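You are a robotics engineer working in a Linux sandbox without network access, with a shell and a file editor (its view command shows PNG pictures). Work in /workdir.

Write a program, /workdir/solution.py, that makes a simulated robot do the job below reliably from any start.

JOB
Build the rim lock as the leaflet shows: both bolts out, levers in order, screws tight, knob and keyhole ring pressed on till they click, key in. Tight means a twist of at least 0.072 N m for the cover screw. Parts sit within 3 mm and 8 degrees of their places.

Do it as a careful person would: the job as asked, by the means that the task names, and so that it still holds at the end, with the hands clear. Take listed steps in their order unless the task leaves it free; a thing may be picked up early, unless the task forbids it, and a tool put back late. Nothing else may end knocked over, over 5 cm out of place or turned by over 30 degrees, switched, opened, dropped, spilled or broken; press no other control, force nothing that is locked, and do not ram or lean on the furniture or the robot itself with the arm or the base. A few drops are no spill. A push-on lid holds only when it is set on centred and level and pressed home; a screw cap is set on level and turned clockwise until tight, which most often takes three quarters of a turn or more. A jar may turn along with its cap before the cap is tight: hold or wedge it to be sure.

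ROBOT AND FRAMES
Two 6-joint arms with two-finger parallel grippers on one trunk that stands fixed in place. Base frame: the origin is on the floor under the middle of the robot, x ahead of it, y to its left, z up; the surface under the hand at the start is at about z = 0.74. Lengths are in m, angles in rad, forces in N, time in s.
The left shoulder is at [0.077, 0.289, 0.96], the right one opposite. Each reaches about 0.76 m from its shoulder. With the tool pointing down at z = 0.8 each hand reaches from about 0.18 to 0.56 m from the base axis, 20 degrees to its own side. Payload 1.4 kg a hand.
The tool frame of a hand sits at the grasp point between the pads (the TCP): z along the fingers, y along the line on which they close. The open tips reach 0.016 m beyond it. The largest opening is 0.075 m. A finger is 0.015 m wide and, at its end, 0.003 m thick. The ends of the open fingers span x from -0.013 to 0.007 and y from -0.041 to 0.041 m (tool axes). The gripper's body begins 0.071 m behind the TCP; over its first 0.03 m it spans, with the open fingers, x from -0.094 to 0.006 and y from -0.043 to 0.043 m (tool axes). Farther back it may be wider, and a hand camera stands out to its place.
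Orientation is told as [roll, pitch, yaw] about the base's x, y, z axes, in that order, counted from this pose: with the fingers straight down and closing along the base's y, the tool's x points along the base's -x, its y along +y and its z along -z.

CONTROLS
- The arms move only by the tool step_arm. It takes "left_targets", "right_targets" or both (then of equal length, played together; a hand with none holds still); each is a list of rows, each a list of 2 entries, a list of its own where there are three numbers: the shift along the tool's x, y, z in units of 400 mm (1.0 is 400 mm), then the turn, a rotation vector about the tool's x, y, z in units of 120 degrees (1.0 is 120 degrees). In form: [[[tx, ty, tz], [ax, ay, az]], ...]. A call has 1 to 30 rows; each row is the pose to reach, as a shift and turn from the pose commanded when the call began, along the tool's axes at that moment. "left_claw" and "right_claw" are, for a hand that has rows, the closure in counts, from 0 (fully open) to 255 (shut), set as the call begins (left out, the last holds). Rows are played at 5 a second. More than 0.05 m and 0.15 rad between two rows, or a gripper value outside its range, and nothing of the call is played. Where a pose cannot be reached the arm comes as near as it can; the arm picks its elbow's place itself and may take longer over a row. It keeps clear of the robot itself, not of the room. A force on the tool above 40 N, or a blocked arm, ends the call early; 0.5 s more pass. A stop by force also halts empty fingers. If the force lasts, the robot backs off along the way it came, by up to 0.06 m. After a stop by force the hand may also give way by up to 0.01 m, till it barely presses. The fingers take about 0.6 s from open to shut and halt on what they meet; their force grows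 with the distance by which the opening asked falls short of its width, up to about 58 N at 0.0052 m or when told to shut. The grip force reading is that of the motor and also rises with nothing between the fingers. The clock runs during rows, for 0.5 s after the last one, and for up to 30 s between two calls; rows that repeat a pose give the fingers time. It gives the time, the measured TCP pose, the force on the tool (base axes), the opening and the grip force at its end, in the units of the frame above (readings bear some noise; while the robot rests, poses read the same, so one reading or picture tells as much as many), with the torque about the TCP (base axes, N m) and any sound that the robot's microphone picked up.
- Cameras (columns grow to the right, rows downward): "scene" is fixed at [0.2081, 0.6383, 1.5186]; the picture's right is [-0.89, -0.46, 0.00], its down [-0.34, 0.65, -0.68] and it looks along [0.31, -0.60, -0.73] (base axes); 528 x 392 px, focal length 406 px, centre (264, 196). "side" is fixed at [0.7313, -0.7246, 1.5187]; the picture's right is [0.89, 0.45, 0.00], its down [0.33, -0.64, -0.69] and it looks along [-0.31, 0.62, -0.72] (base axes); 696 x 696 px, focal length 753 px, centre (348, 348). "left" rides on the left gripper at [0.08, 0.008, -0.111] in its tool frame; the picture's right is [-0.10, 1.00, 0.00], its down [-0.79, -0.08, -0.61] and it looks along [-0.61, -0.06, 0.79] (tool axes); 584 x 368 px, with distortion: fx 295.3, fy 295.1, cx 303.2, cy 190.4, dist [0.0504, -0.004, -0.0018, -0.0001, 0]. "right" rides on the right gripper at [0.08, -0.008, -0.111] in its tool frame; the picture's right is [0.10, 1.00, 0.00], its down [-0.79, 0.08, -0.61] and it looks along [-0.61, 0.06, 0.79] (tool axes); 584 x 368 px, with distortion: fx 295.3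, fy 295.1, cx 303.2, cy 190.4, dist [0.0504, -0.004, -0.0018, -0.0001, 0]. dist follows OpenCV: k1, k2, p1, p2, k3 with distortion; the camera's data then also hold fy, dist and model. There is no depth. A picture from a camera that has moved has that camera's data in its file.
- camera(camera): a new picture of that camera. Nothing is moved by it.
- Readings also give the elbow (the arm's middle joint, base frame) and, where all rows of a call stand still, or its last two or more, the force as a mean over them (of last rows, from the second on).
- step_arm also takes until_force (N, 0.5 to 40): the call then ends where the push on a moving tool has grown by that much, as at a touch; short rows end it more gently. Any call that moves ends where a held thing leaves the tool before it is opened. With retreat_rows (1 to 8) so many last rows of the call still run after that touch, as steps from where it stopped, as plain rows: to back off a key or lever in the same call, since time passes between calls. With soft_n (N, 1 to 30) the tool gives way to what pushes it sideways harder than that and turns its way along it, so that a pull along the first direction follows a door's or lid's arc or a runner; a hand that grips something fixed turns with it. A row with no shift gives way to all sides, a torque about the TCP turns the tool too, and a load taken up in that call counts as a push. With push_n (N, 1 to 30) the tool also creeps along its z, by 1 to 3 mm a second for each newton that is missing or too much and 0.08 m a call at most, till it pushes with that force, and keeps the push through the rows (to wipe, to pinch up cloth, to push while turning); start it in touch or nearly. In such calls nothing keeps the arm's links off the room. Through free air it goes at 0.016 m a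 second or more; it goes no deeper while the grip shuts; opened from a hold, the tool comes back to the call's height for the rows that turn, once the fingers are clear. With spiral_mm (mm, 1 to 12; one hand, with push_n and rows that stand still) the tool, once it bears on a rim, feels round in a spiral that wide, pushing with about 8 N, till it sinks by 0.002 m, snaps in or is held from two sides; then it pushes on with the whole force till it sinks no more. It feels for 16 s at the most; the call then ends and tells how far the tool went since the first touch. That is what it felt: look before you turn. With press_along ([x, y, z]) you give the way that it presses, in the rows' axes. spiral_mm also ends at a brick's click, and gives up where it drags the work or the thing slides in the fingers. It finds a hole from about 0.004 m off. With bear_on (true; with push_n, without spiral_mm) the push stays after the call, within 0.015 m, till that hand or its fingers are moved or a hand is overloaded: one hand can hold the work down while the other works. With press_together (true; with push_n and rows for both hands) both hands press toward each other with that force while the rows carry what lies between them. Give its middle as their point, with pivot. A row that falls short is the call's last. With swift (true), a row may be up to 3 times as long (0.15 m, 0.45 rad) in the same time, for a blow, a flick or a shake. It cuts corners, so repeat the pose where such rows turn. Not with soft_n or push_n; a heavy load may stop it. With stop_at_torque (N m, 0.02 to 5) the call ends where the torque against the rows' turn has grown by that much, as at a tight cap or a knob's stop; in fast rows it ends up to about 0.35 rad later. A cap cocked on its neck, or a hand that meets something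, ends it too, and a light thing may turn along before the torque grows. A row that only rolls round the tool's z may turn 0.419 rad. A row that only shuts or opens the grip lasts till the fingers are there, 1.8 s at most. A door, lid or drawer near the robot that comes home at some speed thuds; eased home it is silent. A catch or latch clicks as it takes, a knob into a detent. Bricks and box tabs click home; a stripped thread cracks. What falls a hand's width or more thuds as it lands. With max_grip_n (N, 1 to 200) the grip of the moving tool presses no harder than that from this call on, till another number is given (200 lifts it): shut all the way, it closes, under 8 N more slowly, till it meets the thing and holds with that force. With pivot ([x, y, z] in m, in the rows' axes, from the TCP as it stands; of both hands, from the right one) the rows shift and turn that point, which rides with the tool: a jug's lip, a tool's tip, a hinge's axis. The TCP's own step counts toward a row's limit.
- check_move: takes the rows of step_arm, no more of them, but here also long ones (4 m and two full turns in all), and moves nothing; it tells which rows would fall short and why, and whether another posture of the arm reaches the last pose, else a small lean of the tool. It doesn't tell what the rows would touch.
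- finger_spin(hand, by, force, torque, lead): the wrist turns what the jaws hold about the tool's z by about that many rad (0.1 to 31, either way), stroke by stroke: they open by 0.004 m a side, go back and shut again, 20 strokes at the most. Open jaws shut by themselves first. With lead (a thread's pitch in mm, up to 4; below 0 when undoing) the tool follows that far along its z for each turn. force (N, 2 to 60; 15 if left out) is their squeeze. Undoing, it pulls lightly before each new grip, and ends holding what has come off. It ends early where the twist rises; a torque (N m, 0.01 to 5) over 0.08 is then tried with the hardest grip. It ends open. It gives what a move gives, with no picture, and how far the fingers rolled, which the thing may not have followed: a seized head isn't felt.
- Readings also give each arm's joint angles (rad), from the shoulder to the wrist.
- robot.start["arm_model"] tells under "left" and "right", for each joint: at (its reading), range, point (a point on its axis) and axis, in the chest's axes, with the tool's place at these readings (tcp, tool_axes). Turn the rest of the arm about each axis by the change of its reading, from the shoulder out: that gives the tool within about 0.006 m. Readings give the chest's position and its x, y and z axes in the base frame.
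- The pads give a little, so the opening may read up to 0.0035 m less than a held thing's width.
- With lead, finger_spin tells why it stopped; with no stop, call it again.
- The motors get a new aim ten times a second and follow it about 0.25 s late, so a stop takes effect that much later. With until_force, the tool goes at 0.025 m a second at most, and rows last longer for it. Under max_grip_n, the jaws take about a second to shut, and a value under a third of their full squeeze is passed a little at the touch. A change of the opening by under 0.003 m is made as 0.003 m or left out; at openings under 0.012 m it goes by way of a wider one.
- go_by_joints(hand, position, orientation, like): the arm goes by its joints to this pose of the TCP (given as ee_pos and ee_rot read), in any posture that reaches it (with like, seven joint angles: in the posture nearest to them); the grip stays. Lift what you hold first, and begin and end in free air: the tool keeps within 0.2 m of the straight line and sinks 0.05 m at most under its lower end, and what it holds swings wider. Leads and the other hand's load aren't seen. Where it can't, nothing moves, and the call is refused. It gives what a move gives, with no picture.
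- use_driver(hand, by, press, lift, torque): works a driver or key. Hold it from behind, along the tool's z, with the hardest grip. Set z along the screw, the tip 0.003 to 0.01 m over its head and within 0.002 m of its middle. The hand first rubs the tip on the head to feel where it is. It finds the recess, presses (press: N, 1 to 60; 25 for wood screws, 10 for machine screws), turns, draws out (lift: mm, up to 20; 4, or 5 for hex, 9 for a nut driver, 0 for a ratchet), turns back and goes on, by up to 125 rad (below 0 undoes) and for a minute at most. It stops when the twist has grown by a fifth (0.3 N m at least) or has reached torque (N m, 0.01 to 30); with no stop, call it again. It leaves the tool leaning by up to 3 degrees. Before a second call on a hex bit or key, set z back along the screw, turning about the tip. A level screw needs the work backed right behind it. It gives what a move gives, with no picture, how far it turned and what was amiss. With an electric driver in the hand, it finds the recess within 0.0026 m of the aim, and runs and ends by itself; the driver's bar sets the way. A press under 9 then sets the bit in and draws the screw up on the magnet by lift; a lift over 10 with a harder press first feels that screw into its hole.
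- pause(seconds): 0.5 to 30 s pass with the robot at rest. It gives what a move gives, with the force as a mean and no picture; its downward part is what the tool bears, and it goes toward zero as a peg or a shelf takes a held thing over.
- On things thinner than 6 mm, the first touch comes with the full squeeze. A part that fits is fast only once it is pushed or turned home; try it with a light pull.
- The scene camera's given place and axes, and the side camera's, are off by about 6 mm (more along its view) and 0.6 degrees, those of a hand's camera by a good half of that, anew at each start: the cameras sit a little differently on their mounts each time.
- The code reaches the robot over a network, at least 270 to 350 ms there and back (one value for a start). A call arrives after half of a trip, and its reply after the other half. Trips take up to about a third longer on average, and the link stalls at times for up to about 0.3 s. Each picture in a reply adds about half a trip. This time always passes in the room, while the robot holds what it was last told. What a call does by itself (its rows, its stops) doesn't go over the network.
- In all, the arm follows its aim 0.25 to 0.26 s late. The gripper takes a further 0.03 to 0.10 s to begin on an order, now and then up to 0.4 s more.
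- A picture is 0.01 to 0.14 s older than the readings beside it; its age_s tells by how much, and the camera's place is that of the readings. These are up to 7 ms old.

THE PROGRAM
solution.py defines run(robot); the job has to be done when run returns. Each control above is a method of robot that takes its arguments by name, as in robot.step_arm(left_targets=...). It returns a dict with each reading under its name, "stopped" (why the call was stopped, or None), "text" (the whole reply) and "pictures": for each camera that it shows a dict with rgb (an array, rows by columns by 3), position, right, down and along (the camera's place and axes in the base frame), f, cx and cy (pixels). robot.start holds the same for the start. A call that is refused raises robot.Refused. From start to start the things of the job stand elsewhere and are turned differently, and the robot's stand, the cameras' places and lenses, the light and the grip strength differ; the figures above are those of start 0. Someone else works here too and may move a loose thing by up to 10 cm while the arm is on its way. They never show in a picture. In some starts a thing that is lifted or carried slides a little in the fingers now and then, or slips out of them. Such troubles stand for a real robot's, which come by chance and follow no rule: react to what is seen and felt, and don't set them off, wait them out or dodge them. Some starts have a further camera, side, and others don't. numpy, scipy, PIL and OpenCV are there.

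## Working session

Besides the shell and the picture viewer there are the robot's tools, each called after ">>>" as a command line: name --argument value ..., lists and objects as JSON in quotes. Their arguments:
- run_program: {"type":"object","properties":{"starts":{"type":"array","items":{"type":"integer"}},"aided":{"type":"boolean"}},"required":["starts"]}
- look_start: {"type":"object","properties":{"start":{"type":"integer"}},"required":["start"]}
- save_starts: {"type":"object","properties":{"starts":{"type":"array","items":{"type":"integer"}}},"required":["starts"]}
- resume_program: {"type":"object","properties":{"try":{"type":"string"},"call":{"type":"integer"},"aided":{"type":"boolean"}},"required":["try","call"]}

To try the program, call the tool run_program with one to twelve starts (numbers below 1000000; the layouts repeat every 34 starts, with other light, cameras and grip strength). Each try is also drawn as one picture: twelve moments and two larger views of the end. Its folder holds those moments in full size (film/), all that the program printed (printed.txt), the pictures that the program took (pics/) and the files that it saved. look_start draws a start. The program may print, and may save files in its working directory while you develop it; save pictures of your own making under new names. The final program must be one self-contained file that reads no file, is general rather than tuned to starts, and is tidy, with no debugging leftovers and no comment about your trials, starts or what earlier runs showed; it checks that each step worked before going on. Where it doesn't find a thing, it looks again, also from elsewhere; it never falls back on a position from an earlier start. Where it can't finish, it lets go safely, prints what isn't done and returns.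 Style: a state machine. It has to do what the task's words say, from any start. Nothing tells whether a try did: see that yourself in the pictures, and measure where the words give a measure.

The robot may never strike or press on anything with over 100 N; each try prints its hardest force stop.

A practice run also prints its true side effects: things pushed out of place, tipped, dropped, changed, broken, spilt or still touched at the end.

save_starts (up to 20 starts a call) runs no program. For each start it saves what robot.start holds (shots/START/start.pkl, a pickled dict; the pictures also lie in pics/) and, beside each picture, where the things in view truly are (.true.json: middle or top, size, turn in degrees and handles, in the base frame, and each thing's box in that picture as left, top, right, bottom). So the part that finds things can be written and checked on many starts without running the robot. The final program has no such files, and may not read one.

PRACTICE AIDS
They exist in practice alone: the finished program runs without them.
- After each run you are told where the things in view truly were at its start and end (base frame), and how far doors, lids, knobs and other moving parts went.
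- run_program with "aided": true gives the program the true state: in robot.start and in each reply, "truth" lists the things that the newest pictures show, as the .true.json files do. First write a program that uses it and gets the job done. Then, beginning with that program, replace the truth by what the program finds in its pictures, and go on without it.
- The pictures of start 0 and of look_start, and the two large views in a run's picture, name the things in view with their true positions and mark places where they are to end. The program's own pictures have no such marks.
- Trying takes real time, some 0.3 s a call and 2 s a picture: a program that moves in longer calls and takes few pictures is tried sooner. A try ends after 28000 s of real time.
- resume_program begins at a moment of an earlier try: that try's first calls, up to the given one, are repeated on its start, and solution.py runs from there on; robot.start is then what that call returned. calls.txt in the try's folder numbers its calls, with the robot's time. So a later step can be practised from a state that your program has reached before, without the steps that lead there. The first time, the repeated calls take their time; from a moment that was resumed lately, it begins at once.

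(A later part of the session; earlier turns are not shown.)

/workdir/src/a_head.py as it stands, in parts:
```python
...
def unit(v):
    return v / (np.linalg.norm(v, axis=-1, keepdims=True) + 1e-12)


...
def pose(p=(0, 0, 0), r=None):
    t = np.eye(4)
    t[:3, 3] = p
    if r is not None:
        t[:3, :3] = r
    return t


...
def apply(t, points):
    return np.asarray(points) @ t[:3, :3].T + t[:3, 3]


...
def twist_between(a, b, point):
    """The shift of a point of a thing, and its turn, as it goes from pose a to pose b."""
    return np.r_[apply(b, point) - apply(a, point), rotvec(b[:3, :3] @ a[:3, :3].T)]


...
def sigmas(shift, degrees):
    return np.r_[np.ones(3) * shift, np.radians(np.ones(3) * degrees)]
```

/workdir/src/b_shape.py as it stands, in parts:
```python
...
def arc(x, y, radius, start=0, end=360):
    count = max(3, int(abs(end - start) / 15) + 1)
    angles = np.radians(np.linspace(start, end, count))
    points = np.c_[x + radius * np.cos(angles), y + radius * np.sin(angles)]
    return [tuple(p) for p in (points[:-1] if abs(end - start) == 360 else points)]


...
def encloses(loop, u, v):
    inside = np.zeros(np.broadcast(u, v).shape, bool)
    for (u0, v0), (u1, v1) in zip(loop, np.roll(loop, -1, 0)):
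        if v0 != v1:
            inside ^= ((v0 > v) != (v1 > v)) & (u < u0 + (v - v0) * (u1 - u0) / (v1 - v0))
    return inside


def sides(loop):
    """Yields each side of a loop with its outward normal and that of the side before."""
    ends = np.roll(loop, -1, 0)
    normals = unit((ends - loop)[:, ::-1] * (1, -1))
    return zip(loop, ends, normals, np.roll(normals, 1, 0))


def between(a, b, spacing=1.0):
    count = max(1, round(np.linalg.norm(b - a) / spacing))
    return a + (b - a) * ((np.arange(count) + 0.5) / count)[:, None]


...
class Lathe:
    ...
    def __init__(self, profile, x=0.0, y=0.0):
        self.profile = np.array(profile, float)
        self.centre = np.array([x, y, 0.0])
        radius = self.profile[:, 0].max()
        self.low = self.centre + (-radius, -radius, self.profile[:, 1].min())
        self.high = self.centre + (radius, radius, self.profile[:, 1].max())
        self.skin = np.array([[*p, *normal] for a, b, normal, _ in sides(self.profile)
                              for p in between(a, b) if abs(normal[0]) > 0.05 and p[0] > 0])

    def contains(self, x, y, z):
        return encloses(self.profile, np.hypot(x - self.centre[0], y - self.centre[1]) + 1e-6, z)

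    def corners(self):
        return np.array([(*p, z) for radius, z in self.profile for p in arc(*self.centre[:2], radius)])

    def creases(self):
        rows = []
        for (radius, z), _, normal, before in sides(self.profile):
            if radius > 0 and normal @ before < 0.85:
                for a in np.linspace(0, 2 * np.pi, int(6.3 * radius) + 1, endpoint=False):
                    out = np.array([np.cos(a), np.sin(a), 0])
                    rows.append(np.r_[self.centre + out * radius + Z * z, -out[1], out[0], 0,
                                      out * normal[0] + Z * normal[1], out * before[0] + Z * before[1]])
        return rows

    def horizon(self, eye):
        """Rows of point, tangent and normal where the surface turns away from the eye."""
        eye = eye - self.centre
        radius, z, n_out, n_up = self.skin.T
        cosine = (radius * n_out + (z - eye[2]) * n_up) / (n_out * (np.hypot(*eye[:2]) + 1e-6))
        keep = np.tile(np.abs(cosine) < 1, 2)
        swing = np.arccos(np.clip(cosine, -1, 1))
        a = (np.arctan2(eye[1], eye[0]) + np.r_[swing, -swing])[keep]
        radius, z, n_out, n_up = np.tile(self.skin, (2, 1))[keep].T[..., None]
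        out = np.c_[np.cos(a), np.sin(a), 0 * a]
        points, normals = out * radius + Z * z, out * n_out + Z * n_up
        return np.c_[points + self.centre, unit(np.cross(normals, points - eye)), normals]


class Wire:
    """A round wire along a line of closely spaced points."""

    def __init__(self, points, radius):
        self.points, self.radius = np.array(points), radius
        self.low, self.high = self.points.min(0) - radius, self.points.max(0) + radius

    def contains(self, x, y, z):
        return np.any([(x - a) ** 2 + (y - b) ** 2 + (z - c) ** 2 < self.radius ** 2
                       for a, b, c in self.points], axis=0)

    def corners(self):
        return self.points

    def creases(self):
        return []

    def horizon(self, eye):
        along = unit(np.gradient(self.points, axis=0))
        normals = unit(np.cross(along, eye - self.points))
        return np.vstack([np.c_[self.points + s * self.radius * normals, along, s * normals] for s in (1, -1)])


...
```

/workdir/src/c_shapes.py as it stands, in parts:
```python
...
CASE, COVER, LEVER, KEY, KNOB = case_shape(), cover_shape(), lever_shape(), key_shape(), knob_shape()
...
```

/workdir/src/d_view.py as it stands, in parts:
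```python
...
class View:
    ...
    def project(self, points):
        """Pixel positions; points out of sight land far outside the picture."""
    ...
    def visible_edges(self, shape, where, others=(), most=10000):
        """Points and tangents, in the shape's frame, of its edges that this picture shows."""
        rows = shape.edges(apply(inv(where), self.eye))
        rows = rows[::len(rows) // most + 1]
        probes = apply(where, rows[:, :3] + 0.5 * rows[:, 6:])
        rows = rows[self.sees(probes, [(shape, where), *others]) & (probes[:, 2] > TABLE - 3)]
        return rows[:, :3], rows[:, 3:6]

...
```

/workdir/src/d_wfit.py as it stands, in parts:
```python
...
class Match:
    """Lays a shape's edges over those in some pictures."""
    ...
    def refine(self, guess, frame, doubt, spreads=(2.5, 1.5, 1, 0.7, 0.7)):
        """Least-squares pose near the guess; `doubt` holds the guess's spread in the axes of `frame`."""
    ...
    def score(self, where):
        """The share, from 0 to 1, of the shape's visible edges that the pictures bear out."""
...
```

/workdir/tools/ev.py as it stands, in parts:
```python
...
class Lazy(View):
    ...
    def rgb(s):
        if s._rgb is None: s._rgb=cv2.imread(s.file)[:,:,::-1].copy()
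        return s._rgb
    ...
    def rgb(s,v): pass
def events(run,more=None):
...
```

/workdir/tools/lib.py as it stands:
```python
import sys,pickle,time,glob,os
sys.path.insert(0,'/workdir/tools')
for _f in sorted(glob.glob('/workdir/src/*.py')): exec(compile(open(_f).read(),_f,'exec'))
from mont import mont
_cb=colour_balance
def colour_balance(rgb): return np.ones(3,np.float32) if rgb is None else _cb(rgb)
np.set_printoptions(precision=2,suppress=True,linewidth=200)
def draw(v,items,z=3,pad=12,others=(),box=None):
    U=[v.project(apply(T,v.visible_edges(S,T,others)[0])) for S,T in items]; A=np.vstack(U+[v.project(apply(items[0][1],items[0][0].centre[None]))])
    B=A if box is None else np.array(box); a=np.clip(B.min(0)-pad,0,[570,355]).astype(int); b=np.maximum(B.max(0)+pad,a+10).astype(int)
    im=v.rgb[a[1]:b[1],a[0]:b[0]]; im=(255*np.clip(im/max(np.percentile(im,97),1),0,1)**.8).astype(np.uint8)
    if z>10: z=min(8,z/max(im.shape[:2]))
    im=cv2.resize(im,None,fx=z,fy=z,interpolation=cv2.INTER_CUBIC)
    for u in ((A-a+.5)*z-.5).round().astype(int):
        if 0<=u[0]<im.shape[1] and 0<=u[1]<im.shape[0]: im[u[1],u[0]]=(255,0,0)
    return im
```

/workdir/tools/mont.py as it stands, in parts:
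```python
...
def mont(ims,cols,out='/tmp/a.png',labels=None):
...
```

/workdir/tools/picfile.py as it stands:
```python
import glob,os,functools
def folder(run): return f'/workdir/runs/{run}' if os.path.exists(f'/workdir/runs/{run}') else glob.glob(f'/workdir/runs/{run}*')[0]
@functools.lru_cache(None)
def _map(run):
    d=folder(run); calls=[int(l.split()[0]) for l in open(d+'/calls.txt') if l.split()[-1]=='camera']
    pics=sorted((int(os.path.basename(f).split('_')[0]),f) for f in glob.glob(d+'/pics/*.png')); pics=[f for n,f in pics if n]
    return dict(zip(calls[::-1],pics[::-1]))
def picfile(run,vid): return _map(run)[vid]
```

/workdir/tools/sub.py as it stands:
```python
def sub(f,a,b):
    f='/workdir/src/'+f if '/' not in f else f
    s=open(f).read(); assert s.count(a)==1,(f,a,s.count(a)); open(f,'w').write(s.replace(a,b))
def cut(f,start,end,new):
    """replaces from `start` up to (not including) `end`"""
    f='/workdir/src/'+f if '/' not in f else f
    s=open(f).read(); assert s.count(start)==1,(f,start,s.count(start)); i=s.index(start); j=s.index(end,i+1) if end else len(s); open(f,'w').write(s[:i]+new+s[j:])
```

```bash
cd /workdir && awk '$1>1000' runs/045_start131/log.txt | grep -v -E "opening|travel|ease" | cut -c1-200 | head -120; grep "==" runs/045_start131/log.txt | awk '$1>890 && $1<1030' | cut -c1-80
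```

```text
1001 2607.1      push -> [-4.2 -2.9 2.9]
1002 2610.0      push -> [-4.2 -4.2 2.5]
1002 2610.0     FEEL knob True calls 5 [-4.2 -4.2 2.5][-0.2 -0.0 -0.0]
1005 2615.1 == fasten knob (real 2228 s, cpu 19 s)
1005 2615.1 == press_home knob (real 2228 s, cpu 19 s)
1009 2622.4    track v[1009] COVER score 0.70 moved [-0.6 -0.7 -0.6][-0.1 -0.1 0.1]
1010 2626.5     landed in 1 [0.1 -0.3 -0.4][-0.1 -0.1 -0.1] ()
1014 2634.4       force [0.3 -1.0 14.9]
1015 2636.3    <step_arm {}> heard: snap {}
1015 2636.3       force [-0.3 1.1 18.3]
1016 2638.7     pressed True [0.2 -0.3 -1.2][0.1 0.1 -0.2]
1019 2643.9 == check knob (real 2316 s, cpu 21 s)
1024 2657.2    track v[1024] COVER score 0.65 moved [-0.0 -0.7 -0.7][-0.3 0.2 0.2]
1027 2663.8    track v[1027] COVER score 0.72 moved [0.1 -0.1 -0.6][-0.1 0.1 0.2]
1027 2663.8    track v[1024, 1027] KNOB score 0.57 moved [0.6 0.3 1.2][0.5 2.2 -0.0]
1027 2663.8    CONVINCING knob score 0.57 agreement 0.96
1027 2663.8 == next_part knob (real 2331 s, cpu 22 s)
1027 2663.8 == choose key (real 2331 s, cpu 22 s)
1027 2663.8    plan left cost 7.6 width 6 at [600.5 397.1 743.3] tilt 45° handover
1027 2663.8 == pick key (real 2332 s, cpu 22 s)
1031 2675.1    track v[1031] KEY score 0.66 moved [-0.6 0.1 -1.0][-0.2 0.1 0.0]
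1034 2679.9    track v[1034] KEY score 0.65 moved [0.5 0.1 -1.5][-0.3 0.3 -0.1]
1039 2696.9     landed in 5 [0.4 -0.2 1.2][-0.0 -0.2 0.2] ()
1043 2703.4    track v[1043] KEY score 0.54 moved [0.1 -0.2 -0.4][0.7 3.4 0.2]
1046 2707.6    track v[1046] KEY score 0.54 moved [-0.1 0.6 0.3][1.9 0.4 0.9]
1046 2707.6 == hand_over key (real 2369 s, cpu 23 s)
1050 2717.9    track v[1050] KEY score 0.49 moved [-1.0 0.7 -0.5][2.2 0.9 -2.4]
1055 2731.2    track v[1055] KEY score 0.59 moved [0.3 0.2 0.2][0.6 -0.1 0.1]
1057 2738.6     landed in 2 [0.1 -0.1 0.8][0.1 0.2 -0.1] ()
1059 2739.9    track v[1059] KEY score 0.59 moved [0.3 0.1 0.2][0.6 0.2 -0.2]
1060 2743.8     landed in 1 [0.1 -0.8 0.3][0.3 0.1 0.3] ()
1068 2760.1    track v[1068] KEY score 0.39 moved [0.2 0.0 -0.0][0.3 -0.1 0.0]
1068 2760.1 == fit key (real 2424 s, cpu 24 s)
1071 2766.1    track v[1071] KEY score 0.59 moved [-0.1 0.2 0.0][0.9 -0.3 -0.9]
1071 2766.1    track v[1071] COVER score 0.59 moved [-0.6 -0.3 -0.8][-0.0 -0.2 0.3]
1074 2770.9    track v[1074] KEY score 0.59 moved [-0.0 0.2 -0.1][0.8 -0.3 -1.8]
1074 2770.9    track v[1074] COVER score 0.62 moved [-0.9 -0.0 -0.6][-0.0 0.1 0.1]
1075 2778.0      tap [0.0 0.0] rim 26.0 swing 2.0 -> [-3.8 -4.2 21.1]
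1076 2780.9      push -> [-2.6 -1.5 21.3]
1077 2787.9      tap [-1.5 -1.5] rim 21.3 swing 3.5 -> [-2.6 -1.1 21.4]
1078 2794.4      tap [-1.5 -1.5] rim 21.4 swing 5.0 -> [-2.3 0.4 22.4]
1079 2801.2      tap [-1.8 -2.2] rim 22.4 swing 5.0 -> [-2.0 -0.8 22.7]
1079 2801.2     FEEL key False calls 5 [-2.0 -0.8 22.7][0.3 -0.3 -0.0]
1082 2805.4    track v[1082] KEY score 0.55 moved [-0.1 -1.2 -0.6][-0.8 -0.3 -1.8]
1082 2805.4    track v[1082] COVER score 0.63 moved [-1.1 -0.2 -0.7][-0.0 0.0 0.1]
1083 2812.6      tap [-1.0 0.0] rim 26.0 swing 2.0 -> [-2.6 -3.5 22.2]
1084 2815.6      push -> [-1.4 -0.6 22.2]
1085 2822.2      tap [-1.0 0.0] rim 22.2 swing 3.5 -> [-0.4 0.0 23.7]
1086 2829.0      tap [-3.5 -1.0] rim 23.7 swing 5.0 -> [-3.6 -1.2 23.2]
1087 2835.5      tap [0.2 -2.2] rim 23.2 swing 5.0 -> [-1.0 -1.4 22.8]
1087 2835.5     FEEL key False calls 5 [-1.0 -1.4 22.8][0.2 -0.1 -0.0]
1090 2839.7    track v[1090] KEY score 0.45 moved [-0.3 -0.8 -0.2][-0.4 0.3 0.3]
1090 2839.7    track v[1090] COVER score 0.60 moved [-0.6 -0.4 -0.6][0.0 0.1 0.0]
1091 2846.8      tap [-2.2 -4.0] rim 26.0 swing 2.0 -> [-3.0 -4.0 24.2]
1092 2849.7      push -> [-2.6 -1.6 23.1]
1093 2856.2      tap [-2.2 -4.0] rim 23.1 swing 3.5 -> [-1.7 -3.0 23.3]
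1094 2862.7      tap [-2.2 0.8] rim 23.3 swing 5.0 -> [-1.9 1.2 23.7]
1095 2869.2      tap [1.0 -0.5] rim 23.7 swing 5.0 -> [-0.1 0.3 23.3]
1095 2869.2     FEEL key False calls 5 [-0.1 0.3 23.3][0.2 -0.2 -0.2]
1098 2873.4    track v[1098] KEY score 0.47 moved [-0.4 -0.9 -0.2][-0.6 0.4 0.6]
1098 2873.4    track v[1098] COVER score 0.61 moved [-1.3 -0.2 -0.8][-0.1 0.1 0.2]
1099 2880.6      tap [-4.0 -2.8] rim 26.0 swing 2.0 -> [-4.6 -3.4 23.9]
1100 2883.5      push -> [-4.2 -1.8 23.6]
1101 2890.0      tap [-4.0 -2.8] rim 23.6 swing 3.5 -> [-4.5 -2.7 23.9]
1102 2896.5      tap [0.0 -4.0] rim 23.9 swing 5.0 -> [-0.1 -3.8 23.7]
1103 2903.0      tap [0.0 1.5] rim 23.7 swing 5.0 -> [-0.1 2.5 23.5]
1103 2903.0     FEEL key False calls 5 [-0.1 2.5 23.5][0.3 -0.1 -0.1]
1103 2903.0 SETBACK fit key Setback('the key would not go in')
1103 2903.0 == recover key (real 3040 s, cpu 25 s)
1104 2904.8 == put_back key (real 3050 s, cpu 25 s)
1104 2904.8 == set_down key (real 3050 s, cpu 26 s)
1107 2912.7    track v[1107] KEY score 0.25 moved [-0.9 -0.6 -0.2][-1.2 0.5 -1.3]
1111 2922.7 == find key (real 3076 s, cpu 26 s)
1118 2939.3    suspects [342.0 -168.0] [516.0 -132.0] [770.0 -54.0] [828.0 -156.0] [640.0 -626.0] [626.0 198.0] last [390.2 -196.8 782.6]
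1118 2939.3    EXAMINE [342.0 -168.0 752.0]
1126 2966.6    CONVINCING key score 0.72 agreement 0.64
1126 2966.6    fits 0.67 0.72 0.64 0.67 0.64 0.72 0.24 0.24 0.71 0.24 0.25 0.06 0.71 views [1115, 1118, 1123, 1126] -> True ('[353.2 -182.7 743.8]', '', 'up', array([ 0.  , -0.99, -0.12]))
1126 2966.6 == choose key (real 3110 s, cpu 30 s)
1126 2966.6    plan right cost 7.2 width 6 at [353.2 -182.7 743.8] tilt 8° handover
1126 2966.6 == pick key (real 3111 s, cpu 31 s)
1132 2992.3    track v[1132] KEY score 0.73 moved [1.6 -2.4 -0.7][1.2 0.7 -0.0]
1135 2997.1    track v[1135] KEY score 0.68 moved [-0.2 0.3 0.1][0.1 0.1 0.4]
1137 3004.4     landed in 2 [-0.5 -1.0 0.1][-0.1 -0.2 0.0] ()
1141 3010.8    track v[1141] KEY score 0.64 moved [0.8 -0.4 1.1][1.7 0.6 0.3]
1144 3015.0    track v[1144] KEY score 0.64 moved [0.9 -0.4 0.9][2.1 0.7 0.5]
1144 3015.0 == hand_over key (real 3147 s, cpu 31 s)
1147 3020.9    track v[1147] KEY score 0.49 moved [0.9 -0.5 0.1][1.0 0.8 -1.1]
1152 3035.2    track v[1152] KEY score 0.54 moved [0.3 -0.7 0.5][-0.4 -1.2 -0.8]
1153 3039.3     landed in 1 [-0.4 -0.6 0.2][0.2 0.0 0.1] ()
1155 3040.7    track v[1155] KEY score 0.49 moved [-0.0 0.2 0.1][0.6 -0.0 0.3]
1157 3047.8     landed in 2 [0.3 -0.6 0.8][0.0 0.0 0.2] ()
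1165 3063.2    track v[1165] KEY score 0.56 moved [-0.1 0.2 -0.3][0.3 0.0 -0.3]
1165 3063.2 == fit key (real 3199 s, cpu 32 s)
1168 3071.3    track v[1168] KEY score 0.53 moved [-0.4 0.5 -0.1][-0.4 -0.3 -0.7]
1168 3071.3    track v[1168] COVER score 0.71 moved [-0.5 -0.2 -0.7][0.0 -0.0 0.2]
1171 3076.0    track v[1171] KEY score 0.57 moved [-0.8 0.4 -0.1][-0.3 -0.3 -2.4]
1171 3076.0    track v[1171] COVER score 0.71 moved [-0.8 -1.0 -0.7][-0.0 -0.0 0.1]
1172 3083.2      tap [0.0 0.0] rim 26.0 swing 2.0 -> [0.1 0.2 22.0]
1173 3086.0      push -> [0.3 -0.6 22.2]
1174 3092.5      tap [0.0 0.0] rim 22.2 swing 3.5 -> [-0.3 -0.8 18.6]
1175 3095.3      push -> [-1.1 -1.1 11.3]
1176 3098.2      push -> [-1.5 -1.7 2.5]
1177 3101.1      push -> [-1.0 -1.8 -2.8]
1177 3101.1     FEEL key True calls 6 [-1.0 -1.8 -2.8][0.1 -0.2 -0.0]
1180 3106.6 == fasten key (real 3316 s, cpu 33 s)
1180 3106.6 == check key (real 3316 s, cpu 33 s)
1185 3118.5    track v[1185] COVER score 0.66 moved [0.2 -0.7 -0.7][-0.0 0.1 0.2]
1188 3125.3    track v[1188] COVER score 0.71 moved [0.1 -0.1 -0.8][-0.0 0.1 0.2]
1188 3125.3    track v[1185, 1188] KEY score 0.51 moved [-0.1 0.5 -0.1][-0.3 -0.5 1.7]
1188 3125.3    CONVINCING key score 0.51 agreement 0.47
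1188 3125.3 == next_part key (real 3331 s, cpu 34 s)
1188 3125.3 == finish None (real 3331 s, cpu 34 s)
 897 2321.6 == fasten rose (real 1589 s, cpu 11 s)
 897 2321.6 == check rose (real 1589 s, cpu 11 s)
 904 2334.7 == next_part rose (real 1597 s, cpu 12 s)
 904 2334.7 == choose keyhole ring (real 1597 s, cpu 12 s)
 904 2334.7 == pick keyhole ring (real 1597 s, cpu 12 s)
 922 2377.0 == fit keyhole ring (real 1621 s, cpu 13 s)
 933 2403.9 == fasten keyhole ring (real 1671 s, cpu 14 s)
 933 2403.9 == press_home keyhole ring (real 1671 s, cpu 14 s)
 947 2433.8 == check keyhole ring (real 1729 s, cpu 15 s)
 954 2445.9 == next_part keyhole ring (real 1736 s, cpu 16 s)
 954 2445.9 == choose knob (real 1736 s, cpu 16 s)
 954 2445.9 == pick knob (real 1737 s, cpu 17 s)
 970 2483.7 == fit knob (real 1759 s, cpu 18 s)
1005 2615.1 == fasten knob (real 2228 s, cpu 19 s)
1005 2615.1 == press_home knob (real 2228 s, cpu 19 s)
1019 2643.9 == check knob (real 2316 s, cpu 21 s)
1027 2663.8 == next_part knob (real 2331 s, cpu 22 s)
1027 2663.8 == choose key (real 2331 s, cpu 22 s)
1027 2663.8 == pick key (real 2332 s, cpu 22 s)
```

```bash
cd /workdir && sed -n '712,745p' runs/045_start131/calls.txt; awk '$1>=717 && $1<=820' runs/045_start131/log.txt | grep -E "opening|<" | head -60 | cut -c1-200
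```

```text
712 1837.6 s step_arm
713 1839.5 s step_arm
714 1843.0 s step_arm
715 1844.3 s pause
716 1844.8 s camera
717 1848.3 s step_arm
718 1850.2 s step_arm
719 1855.0 s step_arm
720 1858.9 s step_arm
721 1860.8 s step_arm
722 1864.2 s step_arm
723 1865.5 s step_arm
724 1867.5 s step_arm
725 1872.4 s step_arm
726 1876.3 s step_arm
727 1878.2 s step_arm
728 1881.6 s step_arm
729 1882.9 s step_arm
730 1884.8 s step_arm
731 1888.8 s step_arm
732 1892.7 s step_arm
733 1894.4 s step_arm
734 1897.9 s step_arm
735 1899.2 s step_arm
736 1901.1 s step_arm
737 1905.2 s step_arm
738 1909.0 s step_arm
739 1911.0 s step_arm
740 1914.5 s step_arm
741 1915.7 s step_arm
742 1917.6 s step_arm
743 1921.7 s step_arm
744 1925.6 s step_arm
745 1927.5 s step_arm
 718 1850.2     opening left 6.5 -> 8.1 tool went [0.1 -0.3 -0.2]
 721 1860.8     opening left 19.0 -> 19.2 tool went [-1.3 0.1 0.2]
 724 1867.5     opening left 6.5 -> 8.1 tool went [0.7 -0.1 0.2]
 727 1878.2     opening left 19.0 -> 19.2 tool went [-0.6 0.3 0.0]
 730 1884.8     opening left 6.5 -> 8.5 tool went [0.0 -0.2 0.1]
 733 1894.4     opening left 19.0 -> 19.2 tool went [-0.4 0.3 0.1]
 736 1901.1     opening left 6.5 -> 8.5 tool went [-0.4 0.3 0.3]
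 739 1911.0     opening left 19.0 -> 19.2 tool went [-0.6 -0.1 -0.1]
 742 1917.6     opening left 6.5 -> 8.5 tool went [-0.6 -0.2 -0.0]
 745 1927.5     opening left 19.0 -> 19.2 tool went [-0.3 -0.1 0.0]
 748 1934.0     opening left 6.5 -> 8.5 tool went [0.1 -0.0 0.0]
 751 1943.9     opening left 19.0 -> 19.2 tool went [-0.0 -0.3 0.4]
 754 1950.5     opening left 6.5 -> 8.5 tool went [0.4 -0.1 -0.1]
 757 1960.4     opening left 19.0 -> 18.9 tool went [-0.1 -0.4 -0.9]
 760 1967.0     opening left 6.5 -> 8.1 tool went [-0.3 0.4 -0.0]
 763 1976.8     opening left 19.0 -> 19.2 tool went [-0.8 -0.5 -0.2]
 766 1983.5     opening left 6.5 -> 8.1 tool went [-0.3 -0.3 0.0]
 769 1993.3     opening left 19.0 -> 19.2 tool went [-1.2 -0.1 -0.4]
 772 2000.0     opening left 6.5 -> 8.1 tool went [0.0 0.2 -0.1]
 775 2010.0     opening left 19.0 -> 19.2 tool went [-1.6 1.2 0.1]
 779 2017.5     opening left 19.0 -> 19.2 tool went [0.8 -0.1 0.2]
 784 2026.4     opening left 6.5 -> 8.1 tool went [1.5 -0.1 0.2]
 787 2037.0     opening left 19.0 -> 19.2 tool went [-0.4 -0.5 -0.2]
 790 2043.7     opening left 6.5 -> 8.1 tool went [0.7 -0.3 0.5]
 793 2055.2     opening left 19.0 -> 19.2 tool went [-0.9 -0.1 0.0]
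 796 2061.7     opening left 6.5 -> 8.1 tool went [1.2 -0.3 0.1]
 799 2073.2     opening left 19.0 -> 19.2 tool went [-0.2 -0.0 0.2]
 802 2079.8     opening left 6.5 -> 8.1 tool went [1.1 0.0 0.4]
 805 2093.0     opening left 19.0 -> 19.6 tool went [-0.0 0.0 -0.2]
 808 2099.9     opening left 6.5 -> 7.8 tool went [0.7 -0.2 0.1]
 811 2113.3     opening left 19.0 -> 18.9 tool went [-1.3 0.2 -1.0]
 815 2120.8     opening left 19.0 -> 18.9 tool went [0.0 0.1 -0.2]
 820 2140.9    <finger_spin {'hand': 'left', 'by': 2.0, 'force': 20, 'torque': 0.1, 'lead': 0.7}> fingers rolled: 0.471 | strokes: 2 | stopped: the twist at the wrist rose to the torque asked for {}
```

```bash
cd /workdir && rm -f /tmp/a.png; export OMP_NUM_THREADS=1; python3 tools/ev.py 045_start131 1074:all 1082:all 1090:all 1098:all 1171:all 1107:all cols=3 size=520 2>&1 | tail -3; awk '$1>=970 && $1<=1003' runs/045_start131/log.txt | grep -v -E "opening|travel" | cut -c1-140
```

```text
 970 2483.7    track v[970] KNOB score 0.36 moved [-0.1 -0.7 0.1][0.3 0.0 -0.1]
 970 2483.7 == fit knob (real 1759 s, cpu 18 s)
 973 2490.9    track v[973] KNOB score 0.38 moved [-0.5 -0.6 0.4][-0.2 0.3 0.1]
 973 2490.9    track v[973] COVER score 0.65 moved [-0.4 -0.6 -1.0][-0.3 -0.1 -0.0]
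 974 2494.3       ease  [0.6 0.0 1.7][0.0 -0.0 0.2]
 976 2495.7    track v[976] KNOB score 0.45 moved [-1.5 -1.4 0.5][-4.6 5.0 -3.7]
 976 2495.7    track v[976] COVER score 0.63 moved [-0.4 -0.1 -1.1][-0.1 -0.2 0.1]
 977 2503.0      tap [0.0 0.0] rim 20.5 swing 2.0 -> [2.8 -1.4 22.1]
 978 2509.5      tap [0.0 0.0] rim 22.1 swing 3.5 -> [1.7 -0.8 22.0]
 979 2516.0      tap [0.0 0.0] rim 22.0 swing 5.0 -> [2.3 -1.2 22.1]
 980 2522.4      tap [-0.2 -0.8] rim 22.1 swing 5.0 -> [0.7 -1.7 21.7]
 980 2522.4     FEEL knob False calls 4 [0.7 -1.7 21.7][-0.4 -0.1 0.2]
 981 2525.1       ease  [0.5 -0.1 1.3][0.1 -0.0 0.2]
 983 2526.5    track v[983] KNOB score 0.42 moved [-0.1 -0.0 0.2][-0.2 0.2 -0.1]
 983 2526.5    track v[983] COVER score 0.72 moved [-0.4 -0.6 -0.5][-0.2 0.1 0.2]
 984 2533.6      tap [0.5 1.5] rim 20.5 swing 2.0 -> [2.6 0.5 22.0]
 985 2540.1      tap [0.5 1.5] rim 22.0 swing 3.5 -> [1.3 0.1 21.7]
 986 2546.6      tap [-1.8 0.5] rim 21.7 swing 5.0 -> [0.1 -0.7 21.4]
 987 2553.1      tap [1.8 -0.8] rim 21.4 swing 5.0 -> [3.7 -1.6 21.9]
 987 2553.1     FEEL knob False calls 4 [3.7 -1.6 21.9][-0.5 -0.2 0.3]
 988 2555.7       ease  [0.4 -0.1 0.4][0.1 -0.0 -0.1]
 990 2557.1    track v[990] KNOB score 0.42 moved [-0.1 -0.1 0.2][-0.3 0.3 -0.1]
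 990 2557.1    track v[990] COVER score 0.71 moved [-0.8 -1.7 -0.6][-0.2 0.0 0.1]
 991 2564.2      tap [-0.8 -2.2] rim 20.5 swing 2.0 -> [0.2 -3.7 21.3]
 992 2570.7      tap [-0.8 -2.2] rim 21.3 swing 3.5 -> [0.6 -1.7 21.0]
 993 2577.1      tap [2.2 1.2] rim 21.0 swing 5.0 -> [4.4 -0.5 21.9]
 994 2583.6      tap [-1.2 2.2] rim 21.9 swing 5.0 -> [0.5 1.3 21.3]
 994 2583.6     FEEL knob False calls 4 [0.5 1.3 21.3][-0.2 -0.2 0.2]
 995 2586.3       ease  [0.6 0.2 -0.3][0.1 0.0 0.2]
 997 2587.6    track v[997] KNOB score 0.41 moved [-0.1 -0.1 0.2][-0.2 0.2 -0.0]
 997 2587.6    track v[997] COVER score 0.71 moved [-0.3 -0.5 -0.6][-0.2 0.1 0.2]
 998 2594.7      tap [-2.8 -1.0] rim 20.5 swing 2.0 -> [-1.0 -2.1 21.1]
 999 2601.2      tap [-2.8 -1.0] rim 21.1 swing 3.5 -> [-3.6 -1.0 15.1]
1000 2604.3      push -> [-3.9 -2.0 8.6]
1001 2607.1      push -> [-4.2 -2.9 2.9]
1002 2610.0      push -> [-4.2 -4.2 2.5]
1002 2610.0     FEEL knob True calls 5 [-4.2 -4.2 2.5][-0.2 -0.0 -0.0]
```

View /tmp/a.png

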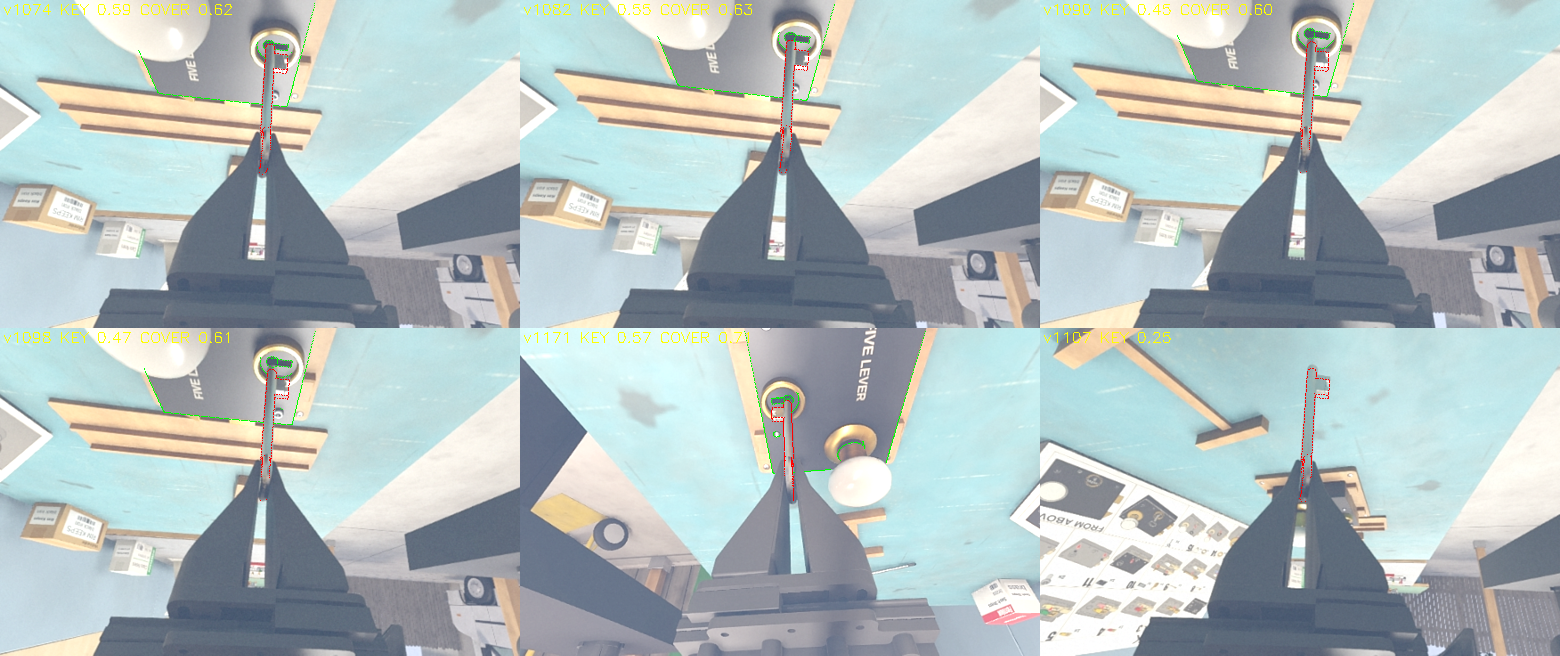

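```bash
cd /workdir && rm -f /tmp/a.png; export OMP_NUM_THREADS=1; ls runs/045_start131/film; python3 tools/ev.py 045_start131 1074:260,10,360,110 1098:260,10,360,110 1171:250,40,350,140 1055:all 1059:all 1068:all cols=3 size=520 2>&1 | tail -3
```

```text
00_0s.png
01_51s.png
02_102s.png
03_262s.png
04_450s.png
05_716s.png
06_987s.png
07_1219s.png
08_1507s.png
09_2067s.png
10_2547s.png
11_3133s.png
```

View /tmp/a.png

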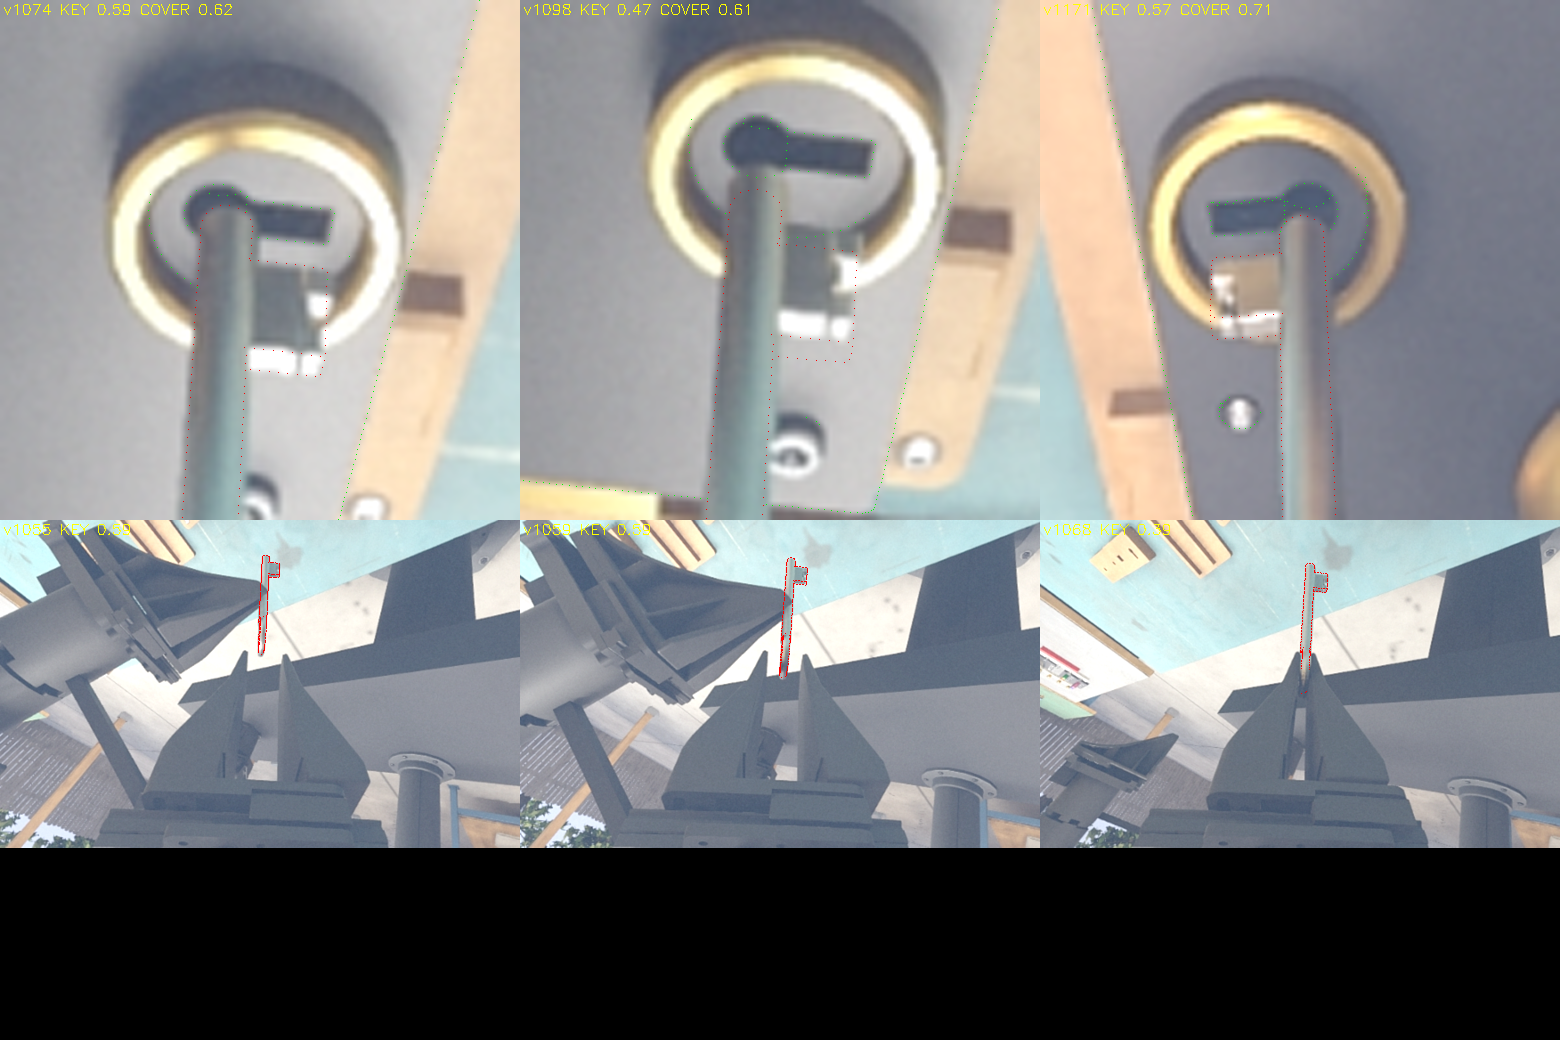

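```bash
cd /workdir && rm -f /tmp/a.png; export OMP_NUM_THREADS=1; python3 tools/ev.py 045_start131 973:200,60,400,300 976:200,60,400,300 997:200,60,400,300 cols=3 size=520 2>&1 | tail -3; cat tools/ev.py | head -50
```

```text
from lib import *
from picfile import picfile
def folder(run): return f'/workdir/runs/{run}' if os.path.exists(f'/workdir/runs/{run}') else glob.glob(f'/workdir/runs/{run}*')[0]
class Lazy(View):
    def __init__(s,r,run):
        s.file=picfile(r['origin'] or run,r['vid']); s._rgb=None; View.__init__(s,r['picture'],r['camera'])
        s.side,s.opening,s.mount,s.reading,s.vid=r['side'],r['opening'],r['mount'],r['reading'],r['vid']; s.shapes=hand_shapes(s.opening); s.hand=[(a,inv(s.mount)@w) for a,w in s.shapes]; s.tool=s.camera@inv(s.mount)
    @property
    def rgb(s):
        if s._rgb is None: s._rgb=cv2.imread(s.file)[:,:,::-1].copy()
        return s._rgb
    @rgb.setter
    def rgb(s,v): pass
def events(run,more=None):
    f=open(folder(run)+'/events.pkl','rb'); V={}; F=[]
    while True:
        try: e=pickle.load(f)
        except Exception: break
        if e[0]=='view': V[e[1]['vid']]=Lazy(e[1],run)
        elif e[0]=='fit':
            _,kind,ids,sh,others,guess,found,score,call=e; G=globals(); o=R(); o.kind,o.views,o.name,o.shape,o.guess,o.found,o.score,o.call=kind,[V[i] for i in ids],sh,G.get(sh),guess,found,score,call
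            o.others=[(G[s],w) for s,w in others if s]; F.append(o)
        elif more is not None: more.append((e,dict(V)))
    return V,F
class R: pass
def show(run,picks,size=520,cols=3,guess=False):
    """picks: list of 'vid' or 'vid:SHAPE' (crop round that shape); all fits of the view are drawn"""
    V,F=events(run); ims=[]; labels=[]
    for p in picks:
        vid,*rest=str(p).split(':'); v=V[int(vid)]; fs=[f for f in F if v.vid in [u.vid for u in f.views]]
        items=[(f.shape,f.guess if guess else f.found) for f in fs]; box=None; pad=12
        if rest and rest[0]=='all': box=[(0,0),(583,367)]
        elif rest and rest[0][0].isdigit(): b=list(map(int,rest[0].split(','))); box=[b[:2],b[2:]]; pad=0
        elif rest:
            f=next(f for f in fs if f.name==rest[0]); box=v.project(apply(f.found,f.shape.skin)); box=np.clip(box,0,[583,367]); pad=22
        U=[(w:=next(u for u in f.views if u.vid==v.vid)).project(apply(T,w.visible_edges(f.shape,T,f.others)[0])) for f,(S,T) in zip(fs,items)]
        B=np.vstack(U) if box is None else np.array(box); 
        if not len(B): B=np.array([(0,0),(583,367)])
        a=np.clip(B.min(0)-pad,0,[570,355]).astype(int); b=np.maximum(B.max(0)+pad,a+10).astype(int)
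        im=v.rgb[a[1]:b[1],a[0]:b[0]]; im=(255*np.clip(im/max(np.percentile(im,97),1),0,1)**.7).astype(np.uint8); z=size/max(im.shape[:2])
        im=cv2.resize(im,None,fx=z,fy=z,interpolation=cv2.INTER_CUBIC)
        for A,c in zip(U,[(255,0,0),(0,255,0),(0,255,255),(255,0,255),(255,255,0)]*3):
            for u in ((A-a+.5)*z-.5).round().astype(int):
                if 0<=u[0]<im.shape[1] and 0<=u[1]<im.shape[0]: im[u[1],u[0]]=c
        ims.append(im); labels.append('v%s '%vid+' '.join('%s %.2f'%(f.name[:5],f.score) for f in fs))
    mont(ims,cols,labels=labels)
if __name__=='__main__':
    a=sys.argv[2:]; kw={k:int(v) for k,v in (x.split('=') for x in a if '=' in x)}
    show(sys.argv[1],[x for x in a if '=' not in x],**kw)
```

View /tmp/a.png

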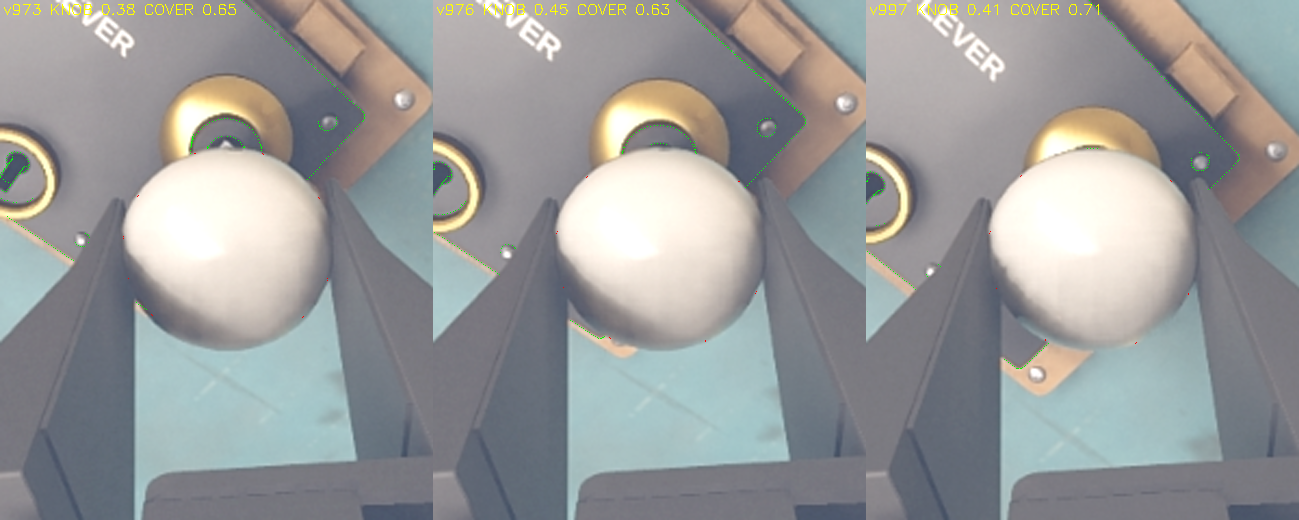

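```bash
cd /workdir && export OMP_NUM_THREADS=1 && python3 - <<'E'
import sys; sys.path.insert(0,'tools')
from sub import *
cut('b_shape.py','''        self.skin = np.array([[*p, *normal]''','class Wire:','''        self.skin = np.array([[*p, *normal] for a, b, normal, _ in sides(self.profile)
                              for p in between(a, b) if abs(normal[0]) > 0.05 and p[0] > 0])
        self.bends = np.reshape(self.creases(sharp=False), (-1, 12))

    def contains(self, x, y, z):
        return encloses(self.profile, np.hypot(x - self.centre[0], y - self.centre[1]) + 1e-6, z)

    def corners(self):
        return np.array([(*p, z) for radius, z in self.profile for p in arc(*self.centre[:2], radius)])

    def creases(self, sharp=True):
        rows = []
        for (radius, z), _, normal, before in sides(self.profile):
            if radius > 0 and (normal @ before < 0.85) == sharp:
                for a in np.linspace(0, 2 * np.pi, int(6.3 * radius) + 1, endpoint=False):
                    out = np.array([np.cos(a), np.sin(a), 0])
                    rows.append(np.r_[self.centre + out * radius + Z * z, -out[1], out[0], 0,
                                      out * normal[0] + Z * normal[1], out * before[0] + Z * before[1]])
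        return rows

    def horizon(self, eye):
        """Rows of point, tangent and normal where the surface turns away from the eye."""
        sight = eye - self.bends[:, :3]
        bends = self.bends[(self.bends[:, 6:9] * sight).sum(1) * (self.bends[:, 9:] * sight).sum(1) < 0]
        eye = eye - self.centre
        radius, z, n_out, n_up = self.skin.T
        cosine = (radius * n_out + (z - eye[2]) * n_up) / (n_out * (np.hypot(*eye[:2]) + 1e-6))
        keep = np.tile(np.abs(cosine) < 1, 2)
        swing = np.arccos(np.clip(cosine, -1, 1))
        a = (np.arctan2(eye[1], eye[0]) + np.r_[swing, -swing])[keep]
        radius, z, n_out, n_up = np.tile(self.skin, (2, 1))[keep].T[..., None]
        out = np.c_[np.cos(a), np.sin(a), 0 * a]
        points, normals = out * radius + Z * z, out * n_out + Z * n_up
        return np.vstack([np.c_[points + self.centre, unit(np.cross(normals, points - eye)), normals], bends[:, :9]])


''')
E
cat > /tmp/t.py <<'E'
import sys; sys.path.insert(0,'/workdir/tools')
from ev import *
ims=[]
for run in ('045_start131','044_start119','044_start131','040_start114','040_start115','040_start116','040_start117','040_start118','040_start121'):
    V,F=events(run)
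    for f in F:
        if f.name in('KNOB',):
            m=Match(f.views,KNOB,f.others); fr=pose(apply(f.guess,KNOB.centre))
            w=m.refine(f.guess,fr,sigmas(0.7,1.5),(1.5,1,.7,.7)); w2=m.refine(f.found,fr,sigmas(2,5),(1.5,1,.7,.7))
            print(run,[v.vid for v in f.views],'old %.2f new %.2f loose %.2f'%(f.score,m.score(w),m.score(w2)),twist_between(f.guess,w,(0,0,0))[:3].round(1),twist_between(f.guess,w2,(0,0,0))[:3].round(1))
            if len(ims)<12 and run in('045_start131','044_start119') and f.call%2:
                v=f.views[0]; U=v.project(apply(w,v.visible_edges(KNOB,w,f.others)[0])); a=np.clip(U.min(0)-15,0,1e3).astype(int); b=(U.max(0)+15).astype(int)
                im=v.rgb[a[1]:b[1],a[0]:b[0]]; z=390/max(im.shape[:2]); im=cv2.resize(im,None,fx=z,fy=z,interpolation=cv2.INTER_CUBIC)
                for u in ((U-a+.5)*z-.5).round().astype(int): cv2.circle(im,tuple(u),1,(255,0,0),-1)
                ims.append(im)
mont(ims[:8],4)
E
rm -f /tmp/a.png; timeout 500 python3 /tmp/t.py
```

```text
045_start131 [960] old 0.46 new 0.80 loose 0.80 [ 0.1 -1.9  0.9] [ 0.4 -3.   0.6]
045_start131 [963] old 0.49 new 0.79 loose 0.79 [ 0.2 -0.5  0.8] [ 0.3 -1.1  0.8]
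045_start131 [967] old 0.44 new 0.76 loose 0.77 [ 0.1 -2.4  1.7] [ 0.1 -4.   1.3]
045_start131 [970] old 0.36 new 0.68 loose 0.69 [-0.1 -1.9  1.5] [ 0.3 -2.8  1.5]
045_start131 [973] old 0.38 new 0.71 loose 0.72 [-1.4 -1.   1.6] [-1.9 -1.2  1.6]
045_start131 [976] old 0.45 new 0.68 loose 0.68 [-1.5 -1.1  1.6] [-2.8 -1.9  1.2]
045_start131 [983] old 0.42 new 0.61 loose 0.62 [-0.4  0.4  0.2] [-0.7  1.5  0.5]
045_start131 [990] old 0.42 new 0.62 loose 0.63 [-0.3  0.4  0.2] [-0.5  2.   0.6]
045_start131 [997] old 0.41 new 0.60 loose 0.61 [-0.4  0.3  0.2] [-0.2  1.8  0.7]
045_start131 [1024, 1027] old 0.57 new 0.75 loose 0.74 [-0.6  0.8  2.8] [-0.9  1.   3. ]
044_start119 [1102] old 0.00 new 0.77 loose 0.77 [-0.7 -0.   0.2] [-1.3 -0.8  0.2]
044_start119 [1125] old 0.45 new 0.79 loose 0.79 [ 2.6 -0.7  0.6] [ 3.8 -1.3  0.7]
044_start119 [1129] old 0.47 new 0.73 loose 0.73 [-0.4 -0.5  0.7] [-0.7 -1.7  0.4]
044_start119 [1134] old 0.33 new 0.70 loose 0.70 [ 0.7 -0.6  1.5] [ 1.1 -1.5  1.6]
044_start119 [1137] old 0.31 new 0.67 loose 0.68 [ 0.9 -0.6  1.4] [ 1.9 -1.6  1.5]
044_start119 [1140] old 0.37 new 0.61 loose 0.52 [ 0.6 -0.   1.1] [-1.7  7.2 -1.1]
044_start119 [1143] old 0.34 new 0.48 loose 0.49 [-0.5  0.6  0.5] [-1.7  4.2  2. ]
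044_start119 [1173, 1176] old 0.53 new 0.70 loose 0.70 [-1.2  0.9  3.7] [-1.1  1.6  4.2]
044_start131 [858] old 0.46 new 0.80 loose 0.80 [ 0.1 -1.5  0.6] [ 0.4 -2.7  0.2]
044_start131 [862] old 0.48 new 0.78 loose 0.78 [-0.3 -1.6  1. ] [-0.2 -2.9  0.6]
044_start131 [867] old 0.47 new 0.76 loose 0.76 [ 0.1 -0.5  0.7] [ 0.1 -1.6  0.5]
044_start131 [870] old 0.44 new 0.69 loose 0.70 [ 0.1 -0.1  0.6] [ 0.3 -0.4  0.7]
044_start131 [873] old 0.50 new 0.72 loose 0.73 [-0.3  0.2  0.6] [-0.5  0.2  0.7]
044_start131 [876] old 0.46 new 0.68 loose 0.68 [-0.   0.1  0.4] [-0.2  0.2  0.6]
044_start131 [904, 907] old 0.51 new 0.74 loose 0.74 [-0.8  0.7  2.9] [-1.   0.8  3.1]
```

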